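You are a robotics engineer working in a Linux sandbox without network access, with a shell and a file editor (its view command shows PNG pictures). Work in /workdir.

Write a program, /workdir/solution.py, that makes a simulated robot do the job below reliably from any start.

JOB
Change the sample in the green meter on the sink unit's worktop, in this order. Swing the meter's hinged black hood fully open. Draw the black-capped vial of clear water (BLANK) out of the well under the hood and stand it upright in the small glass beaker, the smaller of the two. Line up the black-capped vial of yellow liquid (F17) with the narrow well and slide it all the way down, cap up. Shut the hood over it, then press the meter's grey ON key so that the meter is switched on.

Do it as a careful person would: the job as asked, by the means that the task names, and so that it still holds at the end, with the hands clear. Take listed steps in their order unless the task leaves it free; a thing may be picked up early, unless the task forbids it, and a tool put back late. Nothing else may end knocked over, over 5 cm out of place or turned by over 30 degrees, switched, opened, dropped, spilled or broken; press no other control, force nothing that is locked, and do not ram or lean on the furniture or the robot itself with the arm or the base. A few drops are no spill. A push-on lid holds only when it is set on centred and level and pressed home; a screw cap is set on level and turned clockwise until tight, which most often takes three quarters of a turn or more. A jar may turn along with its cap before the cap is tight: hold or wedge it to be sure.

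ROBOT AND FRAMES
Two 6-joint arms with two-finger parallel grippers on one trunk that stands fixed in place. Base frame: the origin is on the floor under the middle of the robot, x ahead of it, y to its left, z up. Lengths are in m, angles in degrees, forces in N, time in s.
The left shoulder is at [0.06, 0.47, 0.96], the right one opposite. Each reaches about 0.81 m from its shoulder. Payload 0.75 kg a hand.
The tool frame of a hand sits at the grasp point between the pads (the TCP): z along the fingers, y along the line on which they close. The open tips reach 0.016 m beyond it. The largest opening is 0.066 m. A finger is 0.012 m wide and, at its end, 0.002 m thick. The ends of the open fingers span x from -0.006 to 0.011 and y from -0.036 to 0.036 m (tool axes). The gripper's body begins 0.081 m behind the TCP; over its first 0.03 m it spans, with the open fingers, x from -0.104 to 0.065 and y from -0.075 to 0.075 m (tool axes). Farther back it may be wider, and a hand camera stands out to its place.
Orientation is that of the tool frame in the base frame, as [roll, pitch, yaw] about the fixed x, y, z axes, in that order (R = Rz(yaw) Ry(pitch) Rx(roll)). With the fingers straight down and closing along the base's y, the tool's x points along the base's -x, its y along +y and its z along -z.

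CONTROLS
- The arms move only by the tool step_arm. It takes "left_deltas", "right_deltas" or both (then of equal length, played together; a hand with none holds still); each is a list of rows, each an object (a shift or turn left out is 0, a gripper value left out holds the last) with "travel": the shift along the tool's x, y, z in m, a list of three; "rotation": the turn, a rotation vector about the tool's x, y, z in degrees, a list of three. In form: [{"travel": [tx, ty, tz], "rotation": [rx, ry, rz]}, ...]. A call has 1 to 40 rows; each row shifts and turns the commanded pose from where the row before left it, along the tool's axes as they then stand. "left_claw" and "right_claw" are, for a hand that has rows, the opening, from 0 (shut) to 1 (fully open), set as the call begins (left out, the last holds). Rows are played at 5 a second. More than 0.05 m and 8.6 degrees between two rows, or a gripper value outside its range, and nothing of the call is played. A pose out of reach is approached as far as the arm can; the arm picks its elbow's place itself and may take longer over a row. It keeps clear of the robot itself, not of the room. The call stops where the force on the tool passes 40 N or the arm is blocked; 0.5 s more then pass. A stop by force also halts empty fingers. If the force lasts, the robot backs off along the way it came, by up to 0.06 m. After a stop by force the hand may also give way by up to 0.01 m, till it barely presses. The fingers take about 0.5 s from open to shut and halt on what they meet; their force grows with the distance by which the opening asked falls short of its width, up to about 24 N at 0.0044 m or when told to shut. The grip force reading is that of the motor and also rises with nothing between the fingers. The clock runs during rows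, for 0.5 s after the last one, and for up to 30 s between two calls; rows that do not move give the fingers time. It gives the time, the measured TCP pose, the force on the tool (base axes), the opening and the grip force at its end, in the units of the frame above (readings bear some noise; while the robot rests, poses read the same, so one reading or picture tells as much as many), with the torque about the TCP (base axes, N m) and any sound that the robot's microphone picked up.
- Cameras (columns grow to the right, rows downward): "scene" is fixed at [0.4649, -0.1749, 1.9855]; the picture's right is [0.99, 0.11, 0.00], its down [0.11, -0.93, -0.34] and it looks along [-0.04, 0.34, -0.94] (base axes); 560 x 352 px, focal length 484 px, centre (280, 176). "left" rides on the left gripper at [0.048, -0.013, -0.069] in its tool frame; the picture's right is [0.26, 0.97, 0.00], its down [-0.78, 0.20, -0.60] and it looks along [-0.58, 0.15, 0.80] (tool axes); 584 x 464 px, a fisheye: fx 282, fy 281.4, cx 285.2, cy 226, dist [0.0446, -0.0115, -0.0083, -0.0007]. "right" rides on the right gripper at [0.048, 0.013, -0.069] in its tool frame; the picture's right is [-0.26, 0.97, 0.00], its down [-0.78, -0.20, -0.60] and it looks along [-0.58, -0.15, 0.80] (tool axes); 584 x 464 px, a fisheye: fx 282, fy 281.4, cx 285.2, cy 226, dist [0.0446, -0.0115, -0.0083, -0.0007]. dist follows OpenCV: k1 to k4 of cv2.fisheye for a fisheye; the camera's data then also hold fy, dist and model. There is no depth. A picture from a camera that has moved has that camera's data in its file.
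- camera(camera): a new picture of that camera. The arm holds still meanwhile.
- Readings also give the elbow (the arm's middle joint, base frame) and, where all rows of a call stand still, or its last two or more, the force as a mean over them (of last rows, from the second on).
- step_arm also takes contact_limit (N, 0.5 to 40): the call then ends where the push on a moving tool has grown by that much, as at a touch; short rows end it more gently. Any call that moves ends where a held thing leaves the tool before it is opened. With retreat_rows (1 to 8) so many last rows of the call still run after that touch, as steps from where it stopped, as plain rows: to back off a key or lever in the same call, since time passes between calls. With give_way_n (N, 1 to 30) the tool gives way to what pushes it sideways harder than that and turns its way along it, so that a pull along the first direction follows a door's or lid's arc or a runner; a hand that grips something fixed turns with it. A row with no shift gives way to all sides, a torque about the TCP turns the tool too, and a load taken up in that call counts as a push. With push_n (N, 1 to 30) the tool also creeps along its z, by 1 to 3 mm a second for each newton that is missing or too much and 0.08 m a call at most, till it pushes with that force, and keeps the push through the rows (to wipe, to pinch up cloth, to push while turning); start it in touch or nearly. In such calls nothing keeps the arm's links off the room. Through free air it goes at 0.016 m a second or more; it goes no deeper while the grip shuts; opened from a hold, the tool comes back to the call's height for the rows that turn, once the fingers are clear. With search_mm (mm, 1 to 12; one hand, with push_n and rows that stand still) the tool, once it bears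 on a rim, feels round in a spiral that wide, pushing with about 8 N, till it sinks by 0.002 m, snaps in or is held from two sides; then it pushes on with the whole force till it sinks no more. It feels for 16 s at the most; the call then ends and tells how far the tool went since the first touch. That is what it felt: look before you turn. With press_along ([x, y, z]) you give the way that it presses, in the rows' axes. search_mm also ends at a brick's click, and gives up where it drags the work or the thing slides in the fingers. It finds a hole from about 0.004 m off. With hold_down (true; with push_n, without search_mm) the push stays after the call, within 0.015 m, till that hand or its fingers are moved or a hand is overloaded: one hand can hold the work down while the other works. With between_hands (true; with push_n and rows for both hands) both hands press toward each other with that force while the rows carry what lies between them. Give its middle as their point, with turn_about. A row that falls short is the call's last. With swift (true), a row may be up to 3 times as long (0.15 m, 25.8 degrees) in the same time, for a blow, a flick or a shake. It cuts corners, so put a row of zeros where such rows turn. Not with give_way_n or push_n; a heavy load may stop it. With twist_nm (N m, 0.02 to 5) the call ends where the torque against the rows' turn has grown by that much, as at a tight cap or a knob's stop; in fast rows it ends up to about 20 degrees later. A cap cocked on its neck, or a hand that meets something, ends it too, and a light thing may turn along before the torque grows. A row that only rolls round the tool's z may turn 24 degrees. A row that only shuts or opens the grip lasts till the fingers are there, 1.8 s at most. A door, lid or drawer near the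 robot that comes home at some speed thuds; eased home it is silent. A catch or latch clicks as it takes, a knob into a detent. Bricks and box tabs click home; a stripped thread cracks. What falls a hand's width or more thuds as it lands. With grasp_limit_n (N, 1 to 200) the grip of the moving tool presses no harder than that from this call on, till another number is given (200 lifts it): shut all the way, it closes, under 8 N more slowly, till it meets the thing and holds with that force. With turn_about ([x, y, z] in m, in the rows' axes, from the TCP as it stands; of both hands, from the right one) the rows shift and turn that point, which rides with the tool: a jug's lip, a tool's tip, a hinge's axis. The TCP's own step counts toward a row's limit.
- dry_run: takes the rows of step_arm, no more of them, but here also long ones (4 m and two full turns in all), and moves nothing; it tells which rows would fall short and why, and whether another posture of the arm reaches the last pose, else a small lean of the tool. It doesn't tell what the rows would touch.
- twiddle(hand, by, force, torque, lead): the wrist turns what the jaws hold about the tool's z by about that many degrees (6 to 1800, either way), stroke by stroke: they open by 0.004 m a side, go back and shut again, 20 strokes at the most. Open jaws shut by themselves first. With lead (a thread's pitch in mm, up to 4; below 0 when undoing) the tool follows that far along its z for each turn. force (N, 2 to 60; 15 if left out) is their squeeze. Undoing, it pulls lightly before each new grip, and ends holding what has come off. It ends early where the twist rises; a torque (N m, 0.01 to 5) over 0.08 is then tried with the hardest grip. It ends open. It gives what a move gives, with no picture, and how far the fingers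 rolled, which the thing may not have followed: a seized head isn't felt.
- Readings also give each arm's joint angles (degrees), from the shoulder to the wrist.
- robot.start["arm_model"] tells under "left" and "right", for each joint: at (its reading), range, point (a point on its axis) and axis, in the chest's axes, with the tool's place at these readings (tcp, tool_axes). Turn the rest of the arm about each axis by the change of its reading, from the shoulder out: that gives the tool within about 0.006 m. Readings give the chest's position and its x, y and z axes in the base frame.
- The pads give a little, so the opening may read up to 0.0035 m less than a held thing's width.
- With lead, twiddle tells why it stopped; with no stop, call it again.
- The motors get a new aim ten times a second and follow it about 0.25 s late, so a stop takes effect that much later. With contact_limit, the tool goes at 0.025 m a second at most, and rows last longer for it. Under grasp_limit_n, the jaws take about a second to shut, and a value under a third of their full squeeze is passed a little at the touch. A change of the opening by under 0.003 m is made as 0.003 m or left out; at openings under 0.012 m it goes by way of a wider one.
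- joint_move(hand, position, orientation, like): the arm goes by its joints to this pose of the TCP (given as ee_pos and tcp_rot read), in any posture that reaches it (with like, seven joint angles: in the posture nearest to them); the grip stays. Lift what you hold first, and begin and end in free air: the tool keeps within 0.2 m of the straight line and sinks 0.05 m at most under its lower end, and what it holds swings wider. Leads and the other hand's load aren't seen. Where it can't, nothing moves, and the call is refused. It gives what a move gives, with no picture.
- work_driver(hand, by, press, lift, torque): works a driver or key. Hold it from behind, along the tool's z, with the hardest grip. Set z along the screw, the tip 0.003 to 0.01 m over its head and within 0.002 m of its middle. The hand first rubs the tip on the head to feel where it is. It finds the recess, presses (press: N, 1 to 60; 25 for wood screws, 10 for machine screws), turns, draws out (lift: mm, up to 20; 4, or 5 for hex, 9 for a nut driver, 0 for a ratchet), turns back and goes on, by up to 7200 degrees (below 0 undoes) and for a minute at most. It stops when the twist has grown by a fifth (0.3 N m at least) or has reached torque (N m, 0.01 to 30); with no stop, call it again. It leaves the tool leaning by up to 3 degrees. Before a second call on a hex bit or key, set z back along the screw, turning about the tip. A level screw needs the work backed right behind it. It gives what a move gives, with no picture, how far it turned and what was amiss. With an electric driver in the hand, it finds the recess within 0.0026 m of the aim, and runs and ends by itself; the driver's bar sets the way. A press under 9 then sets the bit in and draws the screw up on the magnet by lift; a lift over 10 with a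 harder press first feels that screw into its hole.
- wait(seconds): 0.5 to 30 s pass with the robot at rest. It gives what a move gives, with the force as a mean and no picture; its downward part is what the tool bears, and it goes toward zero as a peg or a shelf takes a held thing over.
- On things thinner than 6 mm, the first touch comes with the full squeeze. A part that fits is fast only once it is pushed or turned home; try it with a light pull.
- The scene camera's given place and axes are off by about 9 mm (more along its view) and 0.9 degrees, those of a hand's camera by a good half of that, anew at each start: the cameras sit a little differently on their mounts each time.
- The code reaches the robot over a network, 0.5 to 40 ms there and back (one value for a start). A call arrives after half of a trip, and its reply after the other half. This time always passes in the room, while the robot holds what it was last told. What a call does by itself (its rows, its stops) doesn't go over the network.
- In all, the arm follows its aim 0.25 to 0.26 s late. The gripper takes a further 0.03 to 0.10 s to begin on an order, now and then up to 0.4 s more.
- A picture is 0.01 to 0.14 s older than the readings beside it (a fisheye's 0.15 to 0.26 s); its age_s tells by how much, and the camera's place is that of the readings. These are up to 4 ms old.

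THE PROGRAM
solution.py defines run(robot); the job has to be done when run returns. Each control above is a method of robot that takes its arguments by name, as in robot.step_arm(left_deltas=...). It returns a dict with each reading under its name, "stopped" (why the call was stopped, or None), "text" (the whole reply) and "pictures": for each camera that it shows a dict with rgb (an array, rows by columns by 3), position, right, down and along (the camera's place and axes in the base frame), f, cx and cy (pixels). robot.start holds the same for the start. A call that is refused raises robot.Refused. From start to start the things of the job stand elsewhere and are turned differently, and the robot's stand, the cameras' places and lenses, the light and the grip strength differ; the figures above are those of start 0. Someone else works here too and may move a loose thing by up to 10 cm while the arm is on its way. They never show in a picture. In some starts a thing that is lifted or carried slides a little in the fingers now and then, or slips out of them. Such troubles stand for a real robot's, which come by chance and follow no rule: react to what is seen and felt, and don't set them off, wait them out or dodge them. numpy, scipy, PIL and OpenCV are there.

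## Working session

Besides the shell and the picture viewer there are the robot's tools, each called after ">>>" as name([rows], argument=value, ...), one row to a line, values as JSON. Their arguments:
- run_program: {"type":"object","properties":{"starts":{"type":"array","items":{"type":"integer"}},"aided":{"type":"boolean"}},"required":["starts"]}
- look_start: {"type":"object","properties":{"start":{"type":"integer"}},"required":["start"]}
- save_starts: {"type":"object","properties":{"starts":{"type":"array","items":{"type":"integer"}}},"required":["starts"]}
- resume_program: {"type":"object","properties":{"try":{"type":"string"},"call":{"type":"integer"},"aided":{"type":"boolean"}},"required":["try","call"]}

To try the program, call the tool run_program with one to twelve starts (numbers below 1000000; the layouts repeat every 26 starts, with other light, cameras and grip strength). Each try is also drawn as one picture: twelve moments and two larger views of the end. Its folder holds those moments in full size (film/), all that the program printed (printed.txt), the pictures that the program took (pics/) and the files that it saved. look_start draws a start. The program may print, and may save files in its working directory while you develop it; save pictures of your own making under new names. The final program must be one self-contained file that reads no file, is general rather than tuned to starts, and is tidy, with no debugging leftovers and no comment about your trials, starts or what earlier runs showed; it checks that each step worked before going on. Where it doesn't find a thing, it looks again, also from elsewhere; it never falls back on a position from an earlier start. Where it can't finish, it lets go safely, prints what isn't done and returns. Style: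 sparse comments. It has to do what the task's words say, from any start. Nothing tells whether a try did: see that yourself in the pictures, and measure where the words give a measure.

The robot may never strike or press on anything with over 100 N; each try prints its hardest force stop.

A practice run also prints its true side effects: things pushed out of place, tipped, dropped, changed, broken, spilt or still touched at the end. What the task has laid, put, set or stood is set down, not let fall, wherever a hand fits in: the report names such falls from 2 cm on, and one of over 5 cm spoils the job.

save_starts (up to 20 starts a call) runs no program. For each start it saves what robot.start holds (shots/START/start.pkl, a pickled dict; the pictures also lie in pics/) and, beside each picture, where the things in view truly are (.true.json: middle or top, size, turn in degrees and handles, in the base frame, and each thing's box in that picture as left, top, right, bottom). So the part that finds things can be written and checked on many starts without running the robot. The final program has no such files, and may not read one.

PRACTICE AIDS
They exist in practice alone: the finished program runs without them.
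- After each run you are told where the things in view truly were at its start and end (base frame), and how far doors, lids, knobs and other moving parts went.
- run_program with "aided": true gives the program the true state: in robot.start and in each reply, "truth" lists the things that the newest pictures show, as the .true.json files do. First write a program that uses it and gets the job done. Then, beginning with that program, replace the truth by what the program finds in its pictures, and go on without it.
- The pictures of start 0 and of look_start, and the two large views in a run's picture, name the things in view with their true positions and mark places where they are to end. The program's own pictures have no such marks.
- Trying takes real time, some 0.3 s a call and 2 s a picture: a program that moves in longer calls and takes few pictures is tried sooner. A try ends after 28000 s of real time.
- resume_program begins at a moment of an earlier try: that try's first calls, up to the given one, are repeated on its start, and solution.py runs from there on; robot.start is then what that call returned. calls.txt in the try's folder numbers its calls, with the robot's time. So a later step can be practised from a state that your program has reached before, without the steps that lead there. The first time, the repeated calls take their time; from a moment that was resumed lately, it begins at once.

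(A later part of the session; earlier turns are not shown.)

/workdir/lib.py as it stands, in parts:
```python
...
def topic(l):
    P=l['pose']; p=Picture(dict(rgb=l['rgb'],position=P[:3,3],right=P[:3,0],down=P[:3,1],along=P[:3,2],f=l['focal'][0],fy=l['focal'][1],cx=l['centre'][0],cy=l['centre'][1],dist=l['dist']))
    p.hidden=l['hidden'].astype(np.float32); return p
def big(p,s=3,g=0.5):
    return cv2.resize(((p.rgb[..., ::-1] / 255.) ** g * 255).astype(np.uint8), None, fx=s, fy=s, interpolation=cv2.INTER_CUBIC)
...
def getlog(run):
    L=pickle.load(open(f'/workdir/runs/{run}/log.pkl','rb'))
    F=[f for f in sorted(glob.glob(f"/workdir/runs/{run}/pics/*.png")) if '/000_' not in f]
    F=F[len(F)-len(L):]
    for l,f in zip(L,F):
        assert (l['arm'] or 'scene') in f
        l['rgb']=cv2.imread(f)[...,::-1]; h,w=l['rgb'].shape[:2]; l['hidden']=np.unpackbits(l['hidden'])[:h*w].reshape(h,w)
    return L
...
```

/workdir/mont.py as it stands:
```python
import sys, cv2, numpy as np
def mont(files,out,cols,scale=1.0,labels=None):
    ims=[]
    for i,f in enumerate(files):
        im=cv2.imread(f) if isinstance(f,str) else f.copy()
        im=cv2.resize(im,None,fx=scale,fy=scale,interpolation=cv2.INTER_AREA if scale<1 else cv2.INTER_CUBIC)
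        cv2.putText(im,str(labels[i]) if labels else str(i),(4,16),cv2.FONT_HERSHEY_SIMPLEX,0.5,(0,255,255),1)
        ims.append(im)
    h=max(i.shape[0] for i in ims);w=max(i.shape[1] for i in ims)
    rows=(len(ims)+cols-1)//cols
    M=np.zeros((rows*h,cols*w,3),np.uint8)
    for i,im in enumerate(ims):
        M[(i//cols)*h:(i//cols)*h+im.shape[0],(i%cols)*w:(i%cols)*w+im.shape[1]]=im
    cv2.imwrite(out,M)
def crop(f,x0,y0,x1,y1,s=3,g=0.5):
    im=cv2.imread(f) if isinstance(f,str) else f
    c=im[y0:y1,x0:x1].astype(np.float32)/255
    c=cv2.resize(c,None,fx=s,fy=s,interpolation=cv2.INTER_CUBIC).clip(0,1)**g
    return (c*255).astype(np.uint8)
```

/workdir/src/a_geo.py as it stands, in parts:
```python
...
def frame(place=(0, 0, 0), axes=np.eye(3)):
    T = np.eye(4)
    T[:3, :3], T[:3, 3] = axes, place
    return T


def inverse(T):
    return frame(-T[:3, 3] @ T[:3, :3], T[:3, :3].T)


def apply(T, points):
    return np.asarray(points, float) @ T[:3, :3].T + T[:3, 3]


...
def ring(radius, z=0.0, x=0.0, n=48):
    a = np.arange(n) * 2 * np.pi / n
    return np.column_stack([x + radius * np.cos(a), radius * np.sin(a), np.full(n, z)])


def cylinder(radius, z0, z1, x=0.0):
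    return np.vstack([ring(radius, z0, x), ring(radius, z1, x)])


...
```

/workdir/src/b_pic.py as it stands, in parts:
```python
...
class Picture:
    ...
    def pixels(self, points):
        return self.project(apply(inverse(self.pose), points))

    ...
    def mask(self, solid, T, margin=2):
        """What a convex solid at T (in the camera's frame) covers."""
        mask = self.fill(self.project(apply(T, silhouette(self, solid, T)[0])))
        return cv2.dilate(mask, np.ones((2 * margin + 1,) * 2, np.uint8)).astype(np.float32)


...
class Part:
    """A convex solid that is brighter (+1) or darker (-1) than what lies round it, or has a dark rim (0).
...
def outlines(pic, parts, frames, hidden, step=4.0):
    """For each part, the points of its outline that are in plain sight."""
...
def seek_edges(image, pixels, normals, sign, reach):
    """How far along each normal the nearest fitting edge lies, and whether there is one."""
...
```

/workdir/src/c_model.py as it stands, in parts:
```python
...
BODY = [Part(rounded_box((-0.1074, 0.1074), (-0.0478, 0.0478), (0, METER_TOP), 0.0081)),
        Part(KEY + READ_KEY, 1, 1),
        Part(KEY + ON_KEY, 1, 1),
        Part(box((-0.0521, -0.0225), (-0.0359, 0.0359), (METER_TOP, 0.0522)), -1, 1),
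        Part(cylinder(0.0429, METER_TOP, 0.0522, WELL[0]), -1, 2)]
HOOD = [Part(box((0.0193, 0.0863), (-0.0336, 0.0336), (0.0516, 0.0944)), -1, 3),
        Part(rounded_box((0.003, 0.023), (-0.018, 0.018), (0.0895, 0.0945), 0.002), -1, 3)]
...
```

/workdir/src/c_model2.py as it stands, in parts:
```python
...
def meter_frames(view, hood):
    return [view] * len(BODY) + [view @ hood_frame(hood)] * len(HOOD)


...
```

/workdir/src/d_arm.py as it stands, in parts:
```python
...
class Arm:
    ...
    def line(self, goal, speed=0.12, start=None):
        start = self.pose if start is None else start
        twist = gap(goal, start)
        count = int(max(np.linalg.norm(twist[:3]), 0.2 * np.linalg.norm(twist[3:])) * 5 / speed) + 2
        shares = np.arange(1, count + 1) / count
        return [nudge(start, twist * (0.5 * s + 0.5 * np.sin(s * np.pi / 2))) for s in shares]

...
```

>>> run_program(starts=[0,1,2,3,5,12], aided=true)

```text
start 0: the program ran to its end; ended at 156 s after 102 calls; force stops 0; side effects: none; picture: runs/014_start0/film.png
truly, at the start (base frame, m): meter hood middle [0.555, 0.2, 0.99], turned to -0.0 degrees (shut 0.0, open 100.0); small beaker middle [0.429, 0.056, 0.946], turned -159.0 degrees; sample vial middle [0.537, 0.05, 0.945], turned 90.0 degrees; meter well top [0.557, 0.2, 0.922], turned 0.0 degrees; meter power key middle [0.422, 0.22, 0.963], slid to -0.0 (shut 0.0, open 0.002); meter read key middle [0.422, 0.18, 0.963], slid to -0.0 (shut 0.0, open 0.002); turbidity meter middle [0.504, 0.2, 0.936], turned 0.0 degrees; sponge middle [0.4, -0.25, 0.926]; vial cap middle [0.537, 0.05, 0.977], turned 90.0 degrees
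truly, at the end (base frame, m): meter hood middle [0.555, 0.199, 0.99], turned to -0.0 degrees (shut 0.0, open 100.0); sample vial middle [0.424, 0.058, 0.948], turned 70.0 degrees; small beaker middle [0.428, 0.056, 0.946], turned -160.0 degrees; meter power key middle [0.422, 0.219, 0.963], slid to -0.0 (shut 0.0, open 0.002); sponge middle [0.4, -0.25, 0.926]; meter read key middle [0.422, 0.179, 0.963], slid to -0.0 (shut 0.0, open 0.002); turbidity meter middle [0.505, 0.199, 0.936], turned 0.0 degrees; tap spout middle [0.75, -0.602, 1.182], turned to 0.0 degrees (shut 0.0, open 60.0); dish cloth middle [0.534, 0.653, 0.851], its own corners [[0.665, 0.529, 0.851], [0.662, 0.767, 0.853], [0.419, 0.768, 0.851], [0.422, 0.531, 0.852]], 100% lying open; vial cap middle [0.424, 0.058, 0.98], turned 70.0 degrees; waste jug middle [0.697, -0.15, 0.982], turned 100.0 degrees
truly, parts that move: meter hood turns from 0 (shut) to 100 (open) degrees: -0 at the start, -0 to 99.8 on the way, -0 at the end; meter power key slides from 0 (shut) to 2 (open) mm: -0 at the start, -0 to 2 on the way, -0 at the end; meter read key slides from 0 (shut) to 2 (open) mm: -0 at the start, -0 to -0 on the way, -0 at the end; tap spout turns from 0 (shut) to 60 (open) degrees: 0 at the start, 0 to 0 on the way, 0 at the end; top sink unit drawer slides from 0 (shut) to 475 (open) mm: 0 at the start, 0 to 0 on the way, 0 at the end; second sink unit drawer slides from 0 (shut) to 475 (open) mm: 0 at the start, 0 to 0 on the way, 0 at the end

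start 1: the program ran to its end; ended at 161 s after 109 calls; force stops 0; side effects: none; picture: runs/014_start1/film.png
truly, at the start (base frame, m): meter hood middle [0.481, 0.3, 0.99], turned to -0.0 degrees (shut 0.0, open 100.0); small beaker middle [0.338, 0.051, 0.946], turned 11.0 degrees; sample vial middle [0.463, 0.15, 0.945], turned 90.0 degrees; meter power key middle [0.348, 0.32, 0.963], slid to -0.0 (shut 0.0, open 0.002); meter read key middle [0.348, 0.28, 0.963], slid to -0.0 (shut 0.0, open 0.002); turbidity meter middle [0.43, 0.3, 0.936], turned 0.0 degrees; vial cap middle [0.463, 0.15, 0.977], turned 90.0 degrees; sponge middle [0.4, -0.15, 0.926]
truly, at the end (base frame, m): meter hood middle [0.48, 0.301, 0.99], turned to -0.0 degrees (shut 0.0, open 100.0); sample vial middle [0.338, 0.051, 0.948], turned 56.0 degrees; small beaker middle [0.338, 0.051, 0.946], turned 11.0 degrees; meter power key middle [0.347, 0.32, 0.963], slid to -0.0 (shut 0.0, open 0.002); meter read key middle [0.347, 0.28, 0.963], slid to -0.0 (shut 0.0, open 0.002); turbidity meter middle [0.43, 0.301, 0.936], turned 0.0 degrees; sponge middle [0.4, -0.15, 0.926]; tap spout middle [0.75, -0.502, 1.182], turned to 0.0 degrees (shut 0.0, open 60.0); vial cap middle [0.338, 0.051, 0.98], turned 56.0 degrees; top sink unit drawer middle [0.525, 0.228, 0.787], slid to 0.0 (shut 0.0, open 0.475); jar lid middle [0.783, 0.47, 0.966], turned 90.0 degrees
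truly, parts that move: meter hood turns from 0 (shut) to 100 (open) degrees: -0 at the start, -0 to 100 on the way, -0 at the end; meter power key slides from 0 (shut) to 2 (open) mm: -0 at the start, -0 to 2 on the way, -0 at the end; meter read key slides from 0 (shut) to 2 (open) mm: -0 at the start, -0 to -0 on the way, -0 at the end; tap spout turns from 0 (shut) to 60 (open) degrees: 0 at the start, 0 to 0 on the way, 0 at the end; top sink unit drawer slides from 0 (shut) to 475 (open) mm: 0 at the start, 0 to 0 on the way, 0 at the end; second sink unit drawer slides from 0 (shut) to 475 (open) mm: 0 at the start, 0 to 0 on the way, 0 at the end

start 2: the program crashed; ended at 84 s after 58 calls; force stops 0; side effects: none; picture: runs/014_start2/film.png
truly, at the start (base frame, m): meter hood middle [0.518, 0.095, 0.99], turned to -0.0 degrees (shut 0.0, open 100.0); small beaker middle [0.381, -0.056, 0.946], turned -15.0 degrees; sample vial middle [0.5, -0.055, 0.945], turned 90.0 degrees; meter well top [0.52, 0.095, 0.922], turned 0.0 degrees; meter power key middle [0.385, 0.115, 0.963], slid to -0.0 (shut 0.0, open 0.002); meter read key middle [0.385, 0.075, 0.963], slid to -0.0 (shut 0.0, open 0.002); turbidity meter middle [0.467, 0.095, 0.936], turned 0.0 degrees; sponge middle [0.4, -0.3, 0.926]; vial cap middle [0.5, -0.055, 0.977], turned 90.0 degrees; top sink unit drawer middle [0.525, 0.078, 0.787], slid to 0.0 (shut 0.0, open 0.475)
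truly, at the end (base frame, m): meter hood middle [0.593, 0.095, 1.01], turned to 98.7 degrees (shut 0.0, open 100.0); sample vial middle [0.379, -0.054, 0.948], turned 83.0 degrees; small beaker middle [0.38, -0.055, 0.946], turned -14.0 degrees; sample vial middle [0.5, -0.055, 0.945], turned 90.0 degrees; meter well top [0.52, 0.095, 0.922], turned 0.0 degrees; vial cap middle [0.5, -0.055, 0.977], turned 90.0 degrees; vial cap middle [0.379, -0.054, 0.98], turned 83.0 degrees; turbidity meter middle [0.467, 0.095, 0.936], turned 0.0 degrees; sponge middle [0.4, -0.3, 0.926]; waste jug middle [0.66, -0.255, 0.982], turned 100.0 degrees; large beaker middle [0.8, -0.157, 0.965], turned 90.0 degrees; teaspoon middle [0.82, -0.005, 0.917], turned 90.0 degrees; jar lid middle [0.82, 0.145, 0.966], turned 90.0 degrees; sugar jar middle [0.82, 0.145, 0.94], turned 90.0 degrees; tap spout middle [0.75, -0.652, 1.182], turned to 0.0 degrees (shut 0.0, open 60.0); conical flask middle [0.756, -0.05, 1.432], turned -90.0 degrees
truly, parts that move: meter hood turns from 0 (shut) to 100 (open) degrees: -0 at the start, -0 to 98.7 on the way, 98.7 at the end; meter power key slides from 0 (shut) to 2 (open) mm: -0 at the start, -0 to -0 on the way, -0 at the end; meter read key slides from 0 (shut) to 2 (open) mm: -0 at the start, -0 to -0 on the way, -0 at the end; top sink unit drawer slides from 0 (shut) to 475 (open) mm: 0 at the start, 0 to 0 on the way, 0 at the end; tap spout turns from 0 (shut) to 60 (open) degrees: 0 at the start, 0 to 0 on the way, 0 at the end; second sink unit drawer slides from 0 (shut) to 475 (open) mm: 0 at the start, 0 to 0 on the way, 0 at the end
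Traceback (most recent call last):
  File "solution.py", line 1189, in run
    try: _run(spy)
         ~~~~^^^^^
  File "solution.py", line 1113, in run
    job.bring(job.sample, 'well')
    ~~~~~~~~~^^^^^^^^^^^^^^^^^^^^
  File "solution.py", line 1139, in g
    try: r = f(self, *a, **k)
             ~^^^^^^^^^^^^^^^
  File "solution.py", line 1097, in bring
    raise Trouble('out of reach')
<run_path>.Trouble: out of reach

start 3: the program ran to its end; ended at 167 s after 107 calls; force stops 0; side effects: none; picture: runs/014_start3/film.png
truly, at the start (base frame, m): meter hood middle [0.518, 0.088, 0.99], turned to -0.0 degrees (shut 0.0, open 100.0); small beaker middle [0.392, -0.089, 0.946], turned 76.0 degrees; sample vial middle [0.5, -0.062, 0.945], turned 90.0 degrees; meter well top [0.52, 0.088, 0.922], turned 0.0 degrees; meter power key middle [0.385, 0.108, 0.963], slid to -0.0 (shut 0.0, open 0.002); meter read key middle [0.385, 0.068, 0.963], slid to -0.0 (shut 0.0, open 0.002); turbidity meter middle [0.467, 0.088, 0.936], turned 0.0 degrees; sponge middle [0.4, -0.25, 0.926]; vial cap middle [0.5, -0.062, 0.977], turned 90.0 degrees
truly, at the end (base frame, m): meter hood middle [0.518, 0.088, 0.99], turned to -0.0 degrees (shut 0.0, open 100.0); sample vial middle [0.391, -0.084, 0.948], turned 70.0 degrees; small beaker middle [0.392, -0.089, 0.946], turned 75.0 degrees; meter power key middle [0.385, 0.108, 0.963], slid to -0.0 (shut 0.0, open 0.002); sponge middle [0.4, -0.25, 0.926]; waste jug middle [0.66, -0.263, 0.982], turned 100.0 degrees; vial cap middle [0.391, -0.084, 0.98], turned 70.0 degrees; tap spout middle [0.75, -0.602, 1.182], turned to 0.0 degrees (shut 0.0, open 60.0); meter read key middle [0.385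, 0.068, 0.963], slid to -0.0 (shut 0.0, open 0.002); dish cloth middle [0.534, 0.653, 0.851], its own corners [[0.665, 0.529, 0.851], [0.662, 0.767, 0.853], [0.419, 0.768, 0.851], [0.422, 0.531, 0.852]], 100% lying open; turbidity meter middle [0.468, 0.088, 0.936], turned 0.0 degrees
truly, parts that move: meter hood turns from 0 (shut) to 100 (open) degrees: -0 at the start, -0 to 98.5 on the way, -0 at the end; meter power key slides from 0 (shut) to 2 (open) mm: -0 at the start, -0 to 2 on the way, -0 at the end; meter read key slides from 0 (shut) to 2 (open) mm: -0 at the start, -0 to -0 on the way, -0 at the end; tap spout turns from 0 (shut) to 60 (open) degrees: 0 at the start, 0 to 0 on the way, 0 at the end; top sink unit drawer slides from 0 (shut) to 475 (open) mm: 0 at the start, 0 to 0 on the way, 0 at the end; second sink unit drawer slides from 0 (shut) to 475 (open) mm: 0 at the start, 0 to 0 on the way, 0 at the end

start 5: the program ran to its end; ended at 170 s after 103 calls; force stops 0; side effects: none; picture: runs/014_start5/film.png
truly, at the start (base frame, m): meter hood middle [0.476, 0.05, 0.99], turned to -0.0 degrees (shut 0.0, open 100.0); small beaker middle [0.384, -0.101, 0.946], turned 144.0 degrees; sample vial middle [0.458, -0.1, 0.945], turned 90.0 degrees; meter well top [0.478, 0.05, 0.922], turned 0.0 degrees; meter power key middle [0.343, 0.07, 0.963], slid to -0.0 (shut 0.0, open 0.002); meter read key middle [0.343, 0.03, 0.963], slid to -0.0 (shut 0.0, open 0.002); vial cap middle [0.458, -0.1, 0.977], turned 90.0 degrees; turbidity meter middle [0.425, 0.05, 0.936], turned 0.0 degrees; sponge middle [0.4, -0.4, 0.926]; waste jug middle [0.618, -0.3, 0.982], turned 100.0 degrees
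truly, at the end (base frame, m): meter hood middle [0.476, 0.05, 0.991], turned to 0.5 degrees (shut 0.0, open 100.0); sample vial middle [0.382, -0.099, 0.948], turned 75.0 degrees; small beaker middle [0.384, -0.101, 0.946], turned 144.0 degrees; sample vial middle [0.458, -0.1, 0.945], turned 90.0 degrees; meter power key middle [0.343, 0.07, 0.963], slid to -0.0 (shut 0.0, open 0.002); sponge middle [0.4, -0.4, 0.926]; waste jug middle [0.618, -0.3, 0.982], turned 100.0 degrees; dish cloth middle [0.534, 0.503, 0.851], its own corners [[0.665, 0.379, 0.851], [0.662, 0.617, 0.853], [0.419, 0.618, 0.851], [0.422, 0.381, 0.852]], 100% lying open; vial cap middle [0.382, -0.099, 0.98], turned 75.0 degrees; vial cap middle [0.458, -0.1, 0.977], turned 90.0 degrees; turbidity meter middle [0.425, 0.05, 0.936], turned 0.0 degrees; meter read key middle [0.343, 0.03, 0.963], slid to -0.0 (shut 0.0, open 0.002)
truly, parts that move: meter hood turns from 0 (shut) to 100 (open) degrees: -0 at the start, -0 to 97.3 on the way, 0.5 at the end; meter power key slides from 0 (shut) to 2 (open) mm: -0 at the start, -0 to 2 on the way, -0 at the end; meter read key slides from 0 (shut) to 2 (open) mm: -0 at the start, -0 to -0 on the way, -0 at the end; top sink unit drawer slides from 0 (shut) to 475 (open) mm: 0 at the start, 0 to 0 on the way, 0 at the end; second sink unit drawer slides from 0 (shut) to 475 (open) mm: 0 at the start, 0 to 0 on the way, 0 at the end

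start 12: the program ran to its end; ended at 171 s after 114 calls; force stops 0; side effects: none; picture: runs/014_start12/film.png
truly, at the start (base frame, m): meter hood middle [0.518, -0.121, 0.99], turned to -0.0 degrees (shut 0.0, open 100.0); small beaker middle [0.413, -0.273, 0.946], turned -17.0 degrees; sample vial middle [0.5, -0.271, 0.945], turned 90.0 degrees; meter power key middle [0.385, -0.101, 0.963], slid to -0.0 (shut 0.0, open 0.002); meter read key middle [0.385, -0.141, 0.963], slid to -0.0 (shut 0.0, open 0.002); vial cap middle [0.5, -0.271, 0.977], turned 90.0 degrees; sponge middle [0.4, -0.5, 0.926]; turbidity meter middle [0.467, -0.121, 0.936], turned 0.0 degrees; dish cloth middle [0.534, 0.403, 0.851], its own corners [[0.665, 0.279, 0.851], [0.662, 0.517, 0.853], [0.419, 0.518, 0.851], [0.422, 0.281, 0.852]], 100% lying open
truly, at the end (base frame, m): meter hood middle [0.518, -0.121, 0.99], turned to -0.0 degrees (shut 0.0, open 100.0); sample vial middle [0.41, -0.272, 0.948], turned 82.0 degrees; small beaker middle [0.412, -0.271, 0.946], turned -17.0 degrees; meter well top [0.52, -0.121, 0.922], turned 0.0 degrees; meter power key middle [0.385, -0.101, 0.963], slid to -0.0 (shut 0.0, open 0.002); vial cap middle [0.41, -0.272, 0.98], turned 82.0 degrees; sponge middle [0.4, -0.5, 0.926]; waste jug middle [0.66, -0.471, 0.982], turned 100.0 degrees; dish cloth middle [0.534, 0.403, 0.851], its own corners [[0.665, 0.279, 0.851], [0.662, 0.517, 0.853], [0.419, 0.518, 0.851], [0.422, 0.281, 0.852]], 100% lying open; meter read key middle [0.385, -0.141, 0.963], slid to -0.0 (shut 0.0, open 0.002); turbidity meter middle [0.467, -0.121, 0.936], turned 0.0 degrees
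truly, parts that move: meter hood turns from 0 (shut) to 100 (open) degrees: -0 at the start, -0 to 97.9 on the way, -0 at the end; meter power key slides from 0 (shut) to 2 (open) mm: -0 at the start, -0 to 2 on the way, -0 at the end; meter read key slides from 0 (shut) to 2 (open) mm: -0 at the start, -0 to -0 on the way, -0 at the end; top sink unit drawer slides from 0 (shut) to 475 (open) mm: 0 at the start, 0 to 0 on the way, 0 at the end; second sink unit drawer slides from 0 (shut) to 475 (open) mm: 0 at the start, 0 to 0 on the way, 0 at the end
```

```bash
cd /workdir; cat > nt.sh <<'E'
#!/bin/sh
# nt.sh run [pattern to drop]
grep -v "^ *true\|^ *fit\|^ *pic${2:+\|$2}" /workdir/runs/$1/notes.txt | sed 's/ dq .*//' | cut -c1-${3:-170}
E
chmod +x nt.sh; ./nt.sh 014_start5 "mv " | tail -75; ./nt.sh 014_start2 "mv " | tail -12
```

```text
  plan -> (2.425, left, 45) None
  > use (left)  #23
  > locate (left, beaker)  #23
    track True meter [429.43  51.4  910.98   0.14] hood 98.6
    see_beaker -> True [384.5 -95.3 984.4]
  > pick (left, BLANK, 45)  #25
    grip (0.042,) 0.0418 0.1
    track True meter [429.36  51.03 910.93   0.16] hood 98.6
    track True meter [429.48  50.93 910.88   0.18] hood 98.6
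    grip (0, 20) 0.0255 19.5
  > put (left, BLANK, beaker, 45)  #36
    see_beaker -> True [386.5 -97.3 983.9]
    see_beaker -> True [386.1 -97.2 984.2]
    grip (0.034,) 0.0345 0.1
> bring (F17, well)  #54
  plan -> (14.51, right, 50) [455.  -90.6 909.3]
  > use (right)  #54
    > park (left)  #54
    > calibrate (right)  #55
      > park (right)  #55
      > view_meter (right, -0.03, 0.17)  #57
        track True meter [426.16  48.23 910.73  -0.27] hood 98.6
      > view_meter (right, 0.02, 0.12)  #59
        track True meter [424.82  47.52 910.81  -0.46] hood 98.6
  > locate (right, F17)  #61
    track True meter [424.6   47.86 910.9   -0.5 ] hood 98.6
    see_vial -> True [ 456.1 -102.9  910.2]
  > pick (right, F17, 50)  #63
    grip (0.042,) 0.042 0.0
    see_vial -> False [ 456.1 -102.9  910.2]
    !! pick Moved()
  plan -> (8.327, right, 50) [ 456.1 -102.9  910.2]
  > use (right)  #66
  > locate (right, F17)  #66
    track True meter [424.64  48.17 910.98  -0.49] hood 98.6
    see_vial -> True [ 456.  -103.   910.2]
  > pick (right, F17, 50)  #68
    grip (0.042,) 0.042 0.0
    see_vial -> False [ 456.  -103.   910.2]
    !! pick Moved()
  plan -> (8.36, right, 50) [ 456.  -103.   910.2]
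  > use (right)  #71
  > locate (right, F17)  #71
    track True meter [424.66  48.38 911.05  -0.49] hood 98.6
    see_vial -> True [ 456.  -102.8  910.4]
  > pick (right, F17, 50)  #73
    grip (0.042,) 0.042 0.0
    see_vial -> False [ 456.  -102.8  910.4]
    !! pick Moved()
> swing_hood (0)  #76
  hood_plan -> (left, (0, 50, 60))
  > use (left)  #76
    > park (right)  #76
  > view_meter (left, 0.02, 0.13) {'hood': True} #77
    track True meter [424.7   48.08 911.2   -0.5 ] hood 98.6
  grip (0.05,) 0.0505 0.0
  track True meter [424.39  48.18 910.89  -0.46] hood 98.6
  track True meter [424.28  48.31 910.73  -0.44] hood 98.6
  grip (0, 6, 3) 0.0357 6.1
  grip (0.05,) 0.05 0.1
  > view_meter (left, 0.02, 0.13) {'hood': True} #90
    track True meter [424.11  47.96 910.93  -0.3 ] hood 0.4
  hood_plan -> (left, (0, 50, 60))
  > use (left)  #92
> switch_on ()  #92
  > use (left)  #92
  grip (0, 8) 0.0 7.7
  > view_meter (left, -0.04, 0.12)  #93
    track True meter [424.16  47.77 910.96  -0.27] hood 0.4
  track True meter [424.56  47.72 910.99  -0.33] hood 0.4
    TEXT ['heard: click']
  > view_meter (left, -0.04, 0.12)  #100
    track True meter [424.56  47.46 911.02  -0.31] hood 0.4
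> park (left)  #102
cpu 9.817343261000001
    grip (0.034,) 0.0311 0.1
> bring (F17, well)  #56
  plan -> (10.67, left, 60) [516.  -62.7 911.4]
  > use (left)  #56
  > locate (left, F17)  #56
    track True meter [473.29 100.56 908.84  -0.01] hood 100.7
    see_vial -> True [508.4 -50.8 906.5]
  > pick (left, F17, 60)  #58
    !! pick Moved()
  plan -> (inf, None, None) [508.4 -50.8 906.5]
  !! bring Trouble('out of reach')
cpu 6.043604296000001
```

```bash
cd /workdir && for s in 0 1 2 3 5 12; do echo "== $s"; grep -A9 "grip (0.034" runs/014_start$s/notes.txt | grep "mv " | head -0;  grep -B9 "grip (0.034" runs/014_start$s/notes.txt | grep "mv \|grip" | cut -c1-150; grep "mv . 29" runs/014_start$s/notes.txt | cut -c1-150; done
```

```text
== 0
    mv l 2 [ 424.5   56.9 1060.4] miss [-0.34 -0.64 -0.92  0.14  0.03 -0.31] F [-1.9, 2.0, 1.8] op 0.0254 
    mv l 4 [ 424.5   56.9 1050.4] miss [-0.07  0.23 -0.41 -0.01  0.03  0.21] F [15.9, -15.4, 5.1] op 0.0254 
    mv l 8 [ 424.5   56.9 1000.9] miss [-1.88 -1.02  1.19 -0.04 -0.1   0.05] F [1.9, -1.6, 6.6] op 0.0254 
    mv l 4 [424.5  56.9 991.9] miss [-2.32 -0.75  0.89 -0.04 -0.1   0.03] F [0.9, -1.5, 5.8] op 0.0254 
    grip (0.034,) 0.0321 0.1
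    mv l 2 [ 556.   197.5 1037.7] miss [ 0.36 -0.68 -1.04 -0.18 -0.14  0.31] F [17.5, -9.7, 3.5] op 0.0254 
    mv l 4 [ 556.   197.5 1027.7] miss [ 0.33 -1.02  0.05 -0.32 -0.06  0.27] F [2.3, -1.5, 6.6] op 0.0254 
    mv l 5 [ 556.   197.5 1002.7] miss [-0.54 -0.76  1.63 -0.37 -0.15  0.21] F [0.7, -1.8, 5.4] op 0.0254 
    mv l 4 [556.  197.5 993.7] miss [ 0.23 -0.73  1.33 -0.19 -0.13  0.13] F [-0.3, 1.5, 4.6] op 0.0254 
    grip (0.034,) 0.0343 0.2
  mv l 29 [ 644.1  196.6 1058.5] miss [ 0.67  0.29  2.1   0.16 -0.06  0.17] F [-21.8, 13.2, -6.9] op 0.0359 
  mv l 29 [ 506.6  196.9 1009.8] miss [ 3.25 -0.31  4.66 -0.02 -0.62  0.05] F [6.8, -5.2, 10.4] op 0.0359 
== 1
    mv l 2 [ 345.2   49.2 1061.1] miss [ 0.04  0.23  0.05 -0.04  0.06 -0.  ] F [7.4, -10.1, 5.7] op 0.0254 
    mv l 4 [ 345.2   49.2 1051.1] miss [ 0.52  0.26  1.25 -0.04 -0.15  0.05] F [2.2, -1.9, 6.0] op 0.0254 
    mv l 8 [ 345.2   49.2 1001.6] miss [ 0.28  0.74  0.84 -0.15  0.04  0.22] F [2.4, -2.0, 5.9] op 0.0254 
    mv l 4 [345.2  49.2 992.6] miss [ 0.35 -0.63  0.82 -0.06 -0.12  0.06] F [2.2, -1.7, 6.7] op 0.0254 
    grip (0.034,) 0.0344 0.0
    mv l 1 [ 491.6  295.5 1042.7] miss [-0.12  0.83  0.79  0.02  0.05  0.1 ] F [3.2, -2.2, 3.7] op 0.0251 
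    mv l 1 [ 491.6  295.5 1042.7] miss [ 0.57  0.36  0.02 -0.06 -0.13  0.11] F [1.7, -0.2, 6.0] op 0.0251 
    mv l 4 [ 491.6  295.5 1032.7] miss [ 1.18 -0.14 -0.1   0.   -0.06 -0.12] F [0.6, -0.8, 6.6] op 0.0251 
    mv l 5 [ 491.6  295.5 1007.7] miss [ 0.51  0.61  0.46  0.04 -0.08 -0.07] F [1.5, -0.4, 7.3] op 0.0251 
    mv l 4 [491.6 295.5 998.7] miss [ 0.19  0.29  0.33 -0.04 -0.03  0.13] F [1.7, 1.1, 5.6] op 0.0251 
    grip (0.034,) 0.0341 0.0
  mv l 29 [ 580.   294.6 1058.8] miss [ 0.36  0.3   1.38  0.34 -0.38  0.24] F [-15.1, 4.3, -2.5] op 0.0357 
  mv l 29 [ 440.9  295.5 1011.4] miss [ 0.39  0.42  0.18  0.21 -0.4   0.12] F [-0.1, 6.3, 5.8] op 0.036 
== 2
    mv l 1 [ 384.4  -48.4 1060.6] miss [ 0.14 -1.2   0.39 -0.11 -0.01  0.14] F [12.8, -20.5, 4.3] op 0.0252 
    mv l 1 [ 384.4  -48.4 1060.6] miss [ 1.54 -0.28  0.04 -0.15  0.05  0.08] F [11.5, -23.0, 6.8] op 0.0252 
    mv l 4 [ 384.4  -48.4 1050.6] miss [ 0.22  0.93  0.55 -0.1   0.12  0.03] F [10.8, -17.2, 3.4] op 0.0252 
    mv l 8 [ 384.4  -48.4 1001.1] miss [-0.65  0.18  0.24  0.08 -0.02 -0.18] F [2.5, -2.9, 6.1] op 0.0252 
    mv l 4 [384.4 -48.4 992.1] miss [-0.54 -0.1   0.32 -0.06 -0.02 -0.16] F [2.0, -4.4, 5.5] op 0.0252 
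    grip (0.034,) 0.0311 0.1
  mv l 29 [ 611.   101.2 1056.6] miss [ 0.49  1.99  4.28 -0.37 -0.32  0.4 ] F [-15.9, 14.7, -1.6] op 0.0359 
== 3
    mv l 2 [ 387.6  -86.6 1061.6] miss [ 0.16  0.28 -1.18  0.13 -0.11  0.09] F [14.6, -24.2, 6.3] op 0.0252 
    mv l 4 [ 387.6  -86.6 1051.6] miss [-0.07 -0.12 -0.98 -0.02  0.13  0.1 ] F [14.4, -23.2, 6.0] op 0.0252 
    mv l 8 [ 387.6  -86.6 1002.1] miss [ 0.13 -0.4   0.54 -0.23 -0.1  -0.11] F [3.4, -5.0, 5.8] op 0.0252 
    mv l 4 [387.6 -86.6 993.1] miss [-0.4   1.18 -0.46 -0.07 -0.16 -0.09] F [2.4, -5.0, 6.4] op 0.0252 
    grip (0.034,) 0.0325 0.0
    mv l 1 [ 519.    85.7 1038.8] miss [-1.21  0.24 -0.85 -0.05 -0.07 -0.18] F [-9.9, 6.0, -3.2] op 0.0253 
    mv l 1 [ 519.    85.7 1038.8] miss [-0.43  0.09  1.19 -0.07 -0.07 -0.09] F [-15.2, 10.1, -4.3] op 0.0253 
    mv l 4 [ 519.    85.7 1028.8] miss [ 0.   -0.46  0.95 -0.04 -0.17 -0.27] F [3.1, -1.8, 6.9] op 0.0253 
    mv l 5 [ 519.    85.7 1003.8] miss [ 0.46 -0.52  1.35  0.05 -0.1   0.  ] F [3.3, -0.8, 6.1] op 0.0253 
    mv l 4 [519.   85.7 994.8] miss [ 0.8  -0.93  0.65  0.13 -0.08 -0.26] F [3.3, -2.4, 6.4] op 0.0253 
    grip (0.034,) 0.0343 0.1
  mv l 29 [ 606.5   82.3 1057.7] miss [ 0.37  0.39  5.91 -0.04 -0.59  0.02] F [-9.3, 8.8, -0.1] op 0.0359 
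  mv l 29 [ 469.4   83.1 1011. ] miss [ 1.91  0.13  1.17  0.03 -0.54 -0.09] F [1.5, 3.6, 4.6] op 0.0359 
== 5
    mv l 1 [ 384.5  -94.3 1062.5] miss [ 0.88  0.65 -1.94  0.16 -0.09  0.15] F [13.9, -23.4, 6.7] op 0.0255 
    mv l 1 [ 384.5  -94.3 1062.5] miss [-0.21  0.46 -1.04  0.16 -0.09 -0.24] F [-2.7, 5.3, -6.1] op 0.0255 
    mv l 4 [ 384.5  -94.3 1052.5] miss [ 0.5  -0.06  0.47 -0.09  0.2   0.2 ] F [12.9, -22.3, 6.5] op 0.0255 
    mv l 8 [ 384.5  -94.3 1003. ] miss [ 0.24 -0.55  1.19 -0.08 -0.04 -0.09] F [2.5, -3.9, 6.6] op 0.0255 
    mv l 4 [384.5 -94.3 994. ] miss [ 0.25 -0.97  2.   -0.08 -0.04 -0.09] F [0.4, -3.3, 5.4] op 0.0255 
    grip (0.034,) 0.0345 0.1
  mv l 29 [ 567.5   52.  1059.2] miss [-0.79  0.16  5.25 -0.58 -0.36  0.22] F [-15.8, 17.8, -3.1] op 0.0357 
  mv l 29 [ 425.2   48.3 1012.2] miss [ 3.69  0.57  1.51 -0.05 -0.35  0.06] F [2.7, -4.3, 6.3] op 0.036 
== 12
    mv r 1 [ 399.9 -270.8 1059.8] miss [ 0.1  -0.91  1.48  0.17 -0.03 -0.26] F [6.2, 5.0, -3.4] op 0.0252 
    mv r 1 [ 399.9 -270.8 1059.8] miss [-0.8   0.3  -0.8  -0.29  0.04 -0.07] F [-0.7, -1.1, 3.6] op 0.0252 
    mv r 4 [ 399.9 -270.8 1049.8] miss [-0.54  0.11  0.54 -0.12  0.27 -0.02] F [-0.3, 1.3, 6.6] op 0.0252 
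    mv r 8 [ 399.9 -270.8 1000.3] miss [ 0.47  0.59 -0.23 -0.03  0.08 -0.09] F [1.1, -0.4, 4.8] op 0.0252 
    mv r 4 [ 399.9 -270.8  991.3] miss [-0.13  0.04 -0.51  0.02 -0.   -0.1 ] F [-1.0, 1.5, 6.0] op 0.0252 
    grip (0.034,) 0.0316 0.0
    mv r 1 [ 507.6 -116.1 1038.8] miss [ 0.14  0.44  2.38  0.33 -0.14  0.07] F [-5.2, -3.7, -0.1] op 0.0252 
    mv r 1 [ 507.6 -116.1 1038.8] miss [-0.46  0.31 -0.8   0.19  0.02 -0.03] F [-5.7, -3.8, 1.0] op 0.0252 
    mv r 4 [ 507.6 -116.1 1028.8] miss [ 0.62  0.9   1.24  0.06  0.17 -0.04] F [-0.2, -0.2, 5.5] op 0.0252 
    mv r 5 [ 507.6 -116.1 1003.8] miss [ 1.02  0.9  -0.05  0.25 -0.19 -0.02] F [-3.8, -2.5, 1.9] op 0.0252 
    mv r 4 [ 507.6 -116.1  994.8] miss [ 0.52  0.45  0.07  0.11 -0.17 -0.09] F [-9.7, -6.3, -1.3] op 0.0252 
    grip (0.034,) 0.034 0.0
  mv r 29 [ 595.1 -115.3 1057.6] miss [-0.34  0.14  4.4   0.42  0.02 -0.28] F [-15.9, -12.5, -2.4] op 0.036 
  mv r 29 [ 457.3 -115.8 1009.3] miss [ 1.64 -0.85  0.01 -0.39 -0.78  0.33] F [6.6, 7.9, 9.1] op 0.036 
```

```bash
cd /workdir && python - <<'E'
from lib import *
L=getlog('014_start1')
for t in L[10]['truth']: print(t)
for i,l in enumerate(L): print(i,l['arm'],l['held'],l.get('tracked'),None if l['tool'] is None else l['tool'][:3,3]*1000, end=' | ')
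E
python - <<'E'
import sys; sys.path.insert(0,'/workdir')
from lib import *
ims=[]
for r,i in [('013_start4',22),('013_start4',24),('014_start0',22),('014_start0',24),('014_start1',24),('014_start3',24),('014_start12',24),('014_start12',14),('014_start0',14),('014_start1',14),('014_start2',14),('014_start3',14)]:
    L=getlog(r); im=big(topic(L[i]),3,0.7); ims.append(im[3*20:3*270,3*215:3*375])
mont(ims,'/workdir/v/a.png',6,0.62,list(range(12)))
E
```

```text
{'name': 'meter hood', 'centre': [0.556, 0.3, 1.01], 'handles': [[0.575, 0.3, 1.048]], 'moves': 'turns', 'axis': [0.0, 1.0, 0.0], 'pivot': [0.526, 0.3, 0.968], 'now': 100.0, 'shut_open': [0.0, 100.0]}
{'name': 'sample vial', 'centre': [0.482, 0.3, 0.957], 'size': [0.025, 0.025, 0.07], 'yaw': 90.0, 'tilt': 0, 'foot_top_z': [0.922, 0.992]}
{'name': 'small beaker', 'centre': [0.338, 0.051, 0.946], 'size': [0.056, 0.053, 0.071], 'yaw': 11.0, 'tilt': 0, 'foot_top_z': [0.91, 0.981]}
{'name': 'sample vial', 'centre': [0.463, 0.15, 0.945], 'size': [0.025, 0.025, 0.07], 'yaw': 90.0, 'tilt': 0, 'foot_top_z': [0.91, 0.98]}
{'name': 'meter well', 'top': [0.482, 0.3, 0.922], 'size': [0.029, 0.029], 'yaw': 0.0}
{'name': 'meter power key', 'centre': [0.347, 0.32, 0.963], 'handles': [[0.347, 0.32, 0.965]], 'moves': 'slides', 'axis': [0.0, 0.0, -1.0], 'now': -0.0, 'shut_open': [0.0, 0.002]}
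{'name': 'vial cap', 'centre': [0.482, 0.3, 0.989], 'size': [0.026, 0.026, 0.013], 'yaw': 90.0, 'tilt': 0, 'foot_top_z': [0.982, 0.995]}
{'name': 'turbidity meter', 'centre': [0.43, 0.3, 0.936], 'size': [0.215, 0.096, 0.052], 'yaw': 0.0, 'tilt': 0, 'foot_top_z': [0.91, 0.962]}
{'name': 'meter read key', 'centre': [0.347, 0.28, 0.963], 'handles': [[0.347, 0.28, 0.965]], 'moves': 'slides', 'axis': [0.0, 0.0, -1.0], 'now': -0.0, 'shut_open': [0.0, 0.002]}
{'name': 'vial cap', 'centre': [0.463, 0.15, 0.977], 'size': [0.026, 0.026, 0.013], 'yaw': 90.0, 'tilt': 0, 'foot_top_z': [0.97, 0.983]}
{'name': 'top sink unit drawer', 'centre': [0.525, 0.228, 0.787], 'handles': [[0.28, 0.228, 0.805]], 'moves': 'slides', 'axis': [-1.0, 0.0, 0.0], 'now': 0.0, 'shut_open': [0.0, 0.475]}
{'name': 'jar lid', 'centre': [0.783, 0.35, 0.966], 'size': [0.085, 0.085, 0.014], 'yaw': 90.0, 'tilt': 0, 'foot_top_z': [0.959, 0.973]}
{'name': 'sugar jar', 'centre': [0.783, 0.35, 0.94], 'size': [0.078, 0.078, 0.06], 'yaw': 90.0, 'tilt': 0, 'foot_top_z': [0.91, 0.97]}
{'name': 'teaspoon', 'centre': [0.783, 0.2, 0.917], 'size': [0.14, 0.029, 0.014], 'yaw': 90.0, 'tilt': 0, 'foot_top_z': [0.91, 0.924], 'handles': [[0.783, 0.181, 0.917]]}
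{'name': 'sponge', 'centre': [0.4, -0.15, 0.926], 'corners': [[0.351, -0.172, 0.913], [0.439, -0.187, 0.913], [0.449, -0.128, 0.927], [0.361, -0.113, 0.939]], 'top_z': 0.942}
{'name': 'jar lid', 'centre': [0.783, 0.47, 0.966], 'size': [0.085, 0.085, 0.014], 'yaw': 90.0, 'tilt': 0, 'foot_top_z': [0.959, 0.973]}
0 None None True None | 1 left None None [ 392.44  420.59 1141.51] | 2 left None True [ 351.99  320.12 1136.56] | 3 left None True [ 424.46  309.   1081.  ] | 4 left None True [ 426.34  311.15 1093.61] | 5 left None True [ 410.85  295.43 1036.36] | 6 left None True [ 433.2   295.74 1020.82] | 7 left None True [ 425.51  313.06 1093.8 ] | 8 left None None [ 305.74   90.01 1086.19] | 9 left None True [ 470.95  301.43 1040.99] | 10 left None True [ 490.6  297.9 1018.6] | 11 left None None [491.43 296.17 998.29] | 12 left BLANK None [492.55 296.43 997.1 ] | 13 left BLANK None [ 492.19  297.31 1063.66] | 14 left BLANK None [ 344.4    51.55 1066.25] | 15 left BLANK None [ 346.3    49.67 1063.24] | 16 left BLANK None [ 346.61   49.91 1051.74] | 17 left BLANK None [346.38  48.87 992.83] | 18 left None None [ 346.44   49.31 1029.99] | 19 left None True [ 418.3   179.95 1093.91] | 20 left None None [ 457.07  159.11 1027.63] | 21 left None None [ 472.42  146.55 1003.67] | 22 left None None [473.21 146.32 983.54] | 23 left F17 None [473.34 146.19 985.69] | 24 left F17 None [ 473.99  146.64 1067.34] | 25 left F17 True [ 492.07  296.16 1074.68] | 26 left F17 True [ 491.4   295.62 1042.84] | 27 left F17 None [ 493.26  295.7  1032.14] | 28 left F17 None [491.73 295.96 998.86] | 29 left None None [ 492.49  295.58 1038.24] | 30 left None True [ 422.37  311.98 1093.1 ] | 31 left None True [ 553.63  296.56 1091.43] | 32 left None True [ 571.7   295.41 1071.52] | 33 left None True [ 425.13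  311.4  1088.68] | 34 left None True [ 365.52  313.63 1082.21] | 35 left None True [ 358.25  315.36 1019.51] | 36 left None True [ 365.69  314.01 1085.19] | 
```

View /workdir/v/a.png

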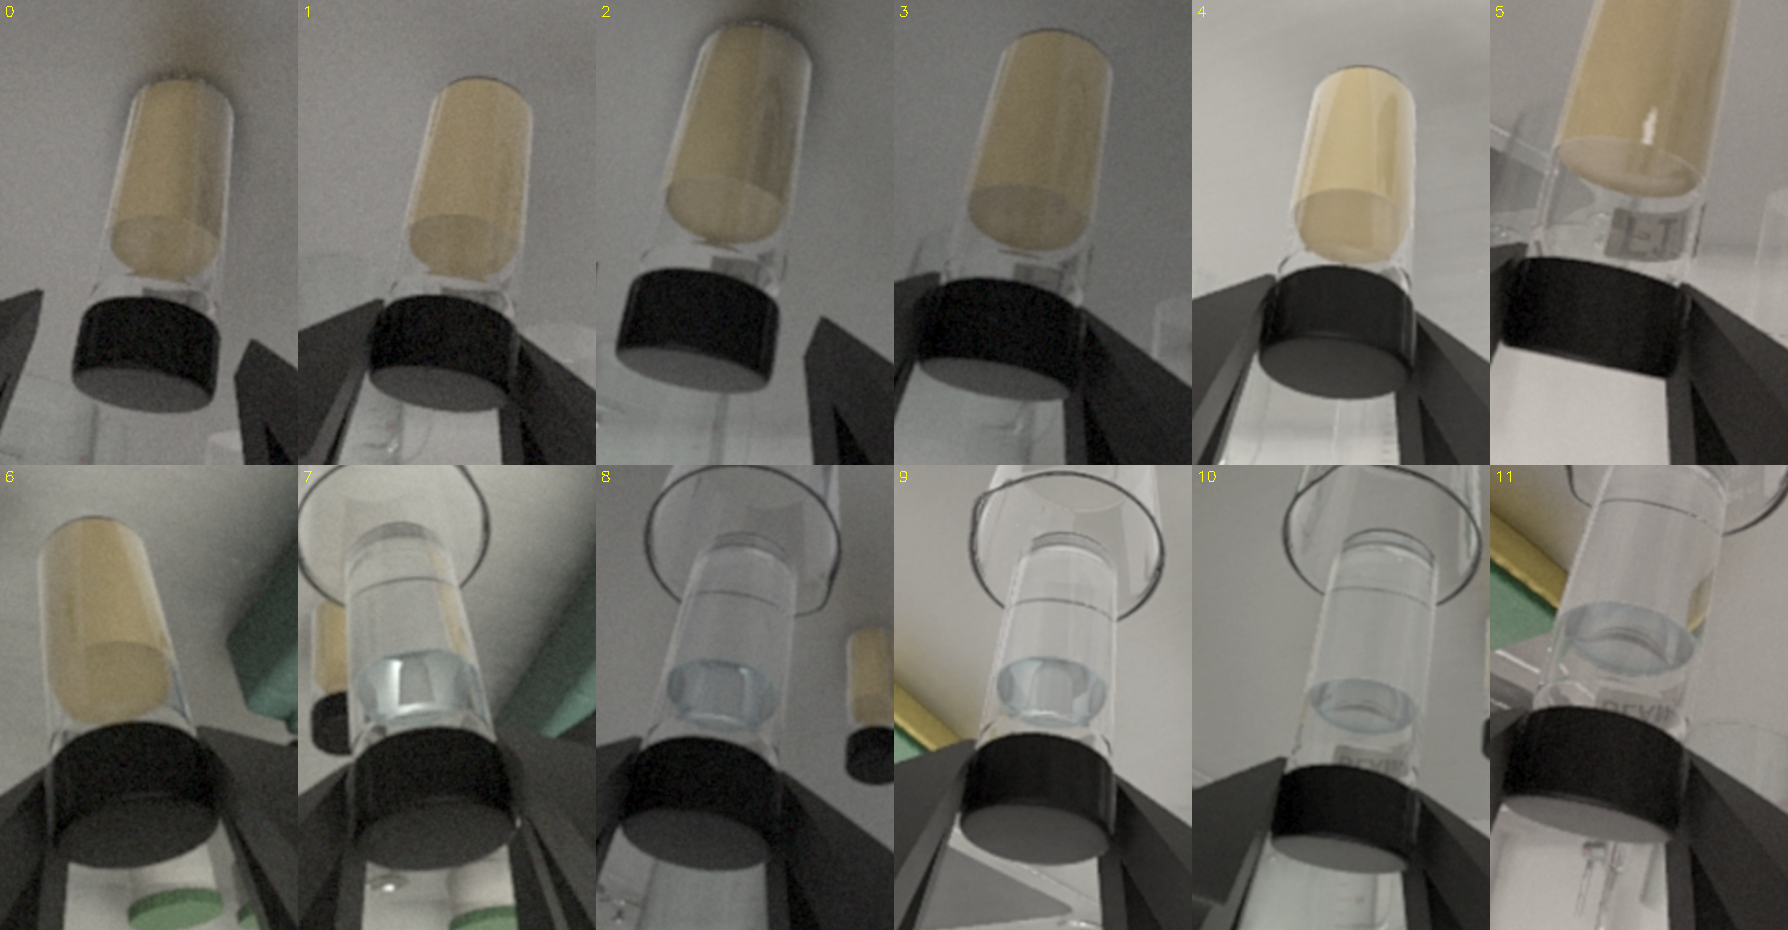

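```bash
cd /workdir && cat > t12.py <<'E'
from lib import *
from scipy.optimize import least_squares
def joint(pics, make, x0, sig, reaches=(5,3,2,2)):
    x=np.array(x0,float)
    for reach in reaches:
        data=[]
        for p in pics:
            parts,frames=make(x); view=inverse(p.pose)
            for k,(part,(pts,px,n)) in enumerate(zip(parts,outlines(p,parts,[view@f for f in frames],p.hidden,3))):
                off,ok=seek_edges(getattr(p,part.channel),px,n,part.sign,reach)
                data.append((p,k,pts[ok],(px+n*off[:,None])[ok],n[ok],part.solid.copy()))
        def res(y):
            parts,frames=make(y); out=[]
            for p,k,pts,e,n,old in data:
                new=parts[k].solid
                r0,r1=old[:,0].max(),new[:,0].max(); z0,z1=old[:,2].min(),old[:,2].max(); w0,w1=new[:,2].min(),new[:,2].max()
                q=np.c_[pts[:,:2]*r1/r0, w0+(pts[:,2]-z0)*((w1-w0)/(z1-z0) if z1>z0 else 0)]
                out.append(np.sum((p.pixels(apply(frames[k],q))-e)*n,1))
            return np.r_[np.concatenate(out),(y-x0)/sig*0.5]
        s=least_squares(res,x,loss='cauchy',f_scale=0.5,x_scale=0.001); x=s.x
    return x,np.median(np.abs(s.fun)),len(s.fun)
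for r in ['013_start4','014_start0','014_start1','014_start2','014_start3','014_start5','014_start12']:
    L=getlog(r); P=[topic(l) for l in L]
    idx=[i for i in range(14,19)]
    for i in idx:
        if L[i]['held']: P[i].hidden=np.maximum(P[i].hidden,P[i].mask(cylinder(0.0135,0,0.074),inverse(P[i].pose)@L[i]['tool']@L[i]['in_hand'],3))
    b=L[16]['beaker']; x0=np.r_[b,0.025]
    x,m,n=joint([P[i] for i in idx],lambda x:([Part(ring(x[3]),0)],[frame(x[:3])]),x0,np.array([.01]*4))
    print(r,'rim',(x-np.r_[b[:2],L[16]['meter'][2,3],0])*1000,'%.2f'%m,n,end=' ')
    if len(L)>24 and L[23]['held']=='F17':
        f=(L[23]['tool']@L[23]['in_hand'])[:3,3]
        x0=np.r_[f,0.013,0.060,0.011,0.002,0.043]
        def make(x): return [Part(cylinder(x[3],x[4],0.073),-1,1),Part(cylinder(x[5],x[6],x[7]),1,0,channel='yellow')],[frame(x[:3])]*2
        x,m,n=joint([P[i] for i in (20,21,22)],make,x0,np.array([.01]*8))
        print('vial',(x[:3]-np.r_[f[:2],L[23]['meter'][2,3]])*1000,x[3:]*1000,'%.2f'%m,n,end='')
    print()
E
python t12.py
```

```text
013_start4 rim [ 2.   -1.65 73.15 25.94] 0.43 333 vial [-2.84  1.82  0.34] [13.1  61.1  11.26  1.47 41.95] 0.37 409
014_start0 rim [ 1.92 -1.92 70.79 26.04] 0.52 328 vial [-1.09  1.52 -0.03] [13.18 60.6  11.6   0.92 41.41] 0.37 394
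014_start1 rim [ 1.76 -1.95 68.47 26.02] 0.50 339 vial [-1.3  -1.12 -1.99] [13.29 60.7  11.29  0.41 41.79] 0.36 406
014_start2 rim [ 2.16 -1.5  71.92 25.88] 0.47 301 
014_start3 rim [ 2.33 -2.7  70.6  25.83] 0.32 208 vial [-1.87  1.32  0.31] [13.19 60.48 11.76  7.37 41.77] 0.36 374
014_start5 rim [ 2.11 -2.68 69.8  25.97] 0.32 256 
014_start12 rim [ 1.95  0.79 70.01 25.74] 0.28 274 vial [-0.87 -2.16  0.34] [13.02 60.75 10.98  0.65 41.82] 0.30 416
```

```bash
cd /workdir && cat > t13.py <<'E'
from lib import *
def res(run,i,s=2.2):
    L=getlog(run); l=L[i]; p=topic(l); im=big(p,s,0.55)
    fr=meter_frames(inverse(p.pose)@l['meter'],l['hood'])
    for part,(pts,px,n) in zip(BODY+HOOD,outlines(p,BODY+HOOD,fr,p.hidden,6)):
        off,ok=seek_edges(p.grey,px,n,part.sign,3)
        for a,b,o,k in zip(px,n,off,ok):
            u=tuple(np.round((a+.5)*s-.5).astype(int)); 
            if k: cv2.line(im,u,tuple(np.round((a+b*o*8+.5)*s-.5).astype(int)),(0,255,0) if abs(o)<0.7 else (0,0,255),1)
            else: cv2.circle(im,u,1,(255,0,0),-1)
    return im[:int(300*s),int(110*s):int(470*s)]
if __name__=='__main__':
    mont([res('014_start1',i) for i in (3,5,6,7,10,32)],'/workdir/v/a.png',3,0.78,[3,5,6,7,10,32])
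E
python t13.py
```

```text
(no output)
```

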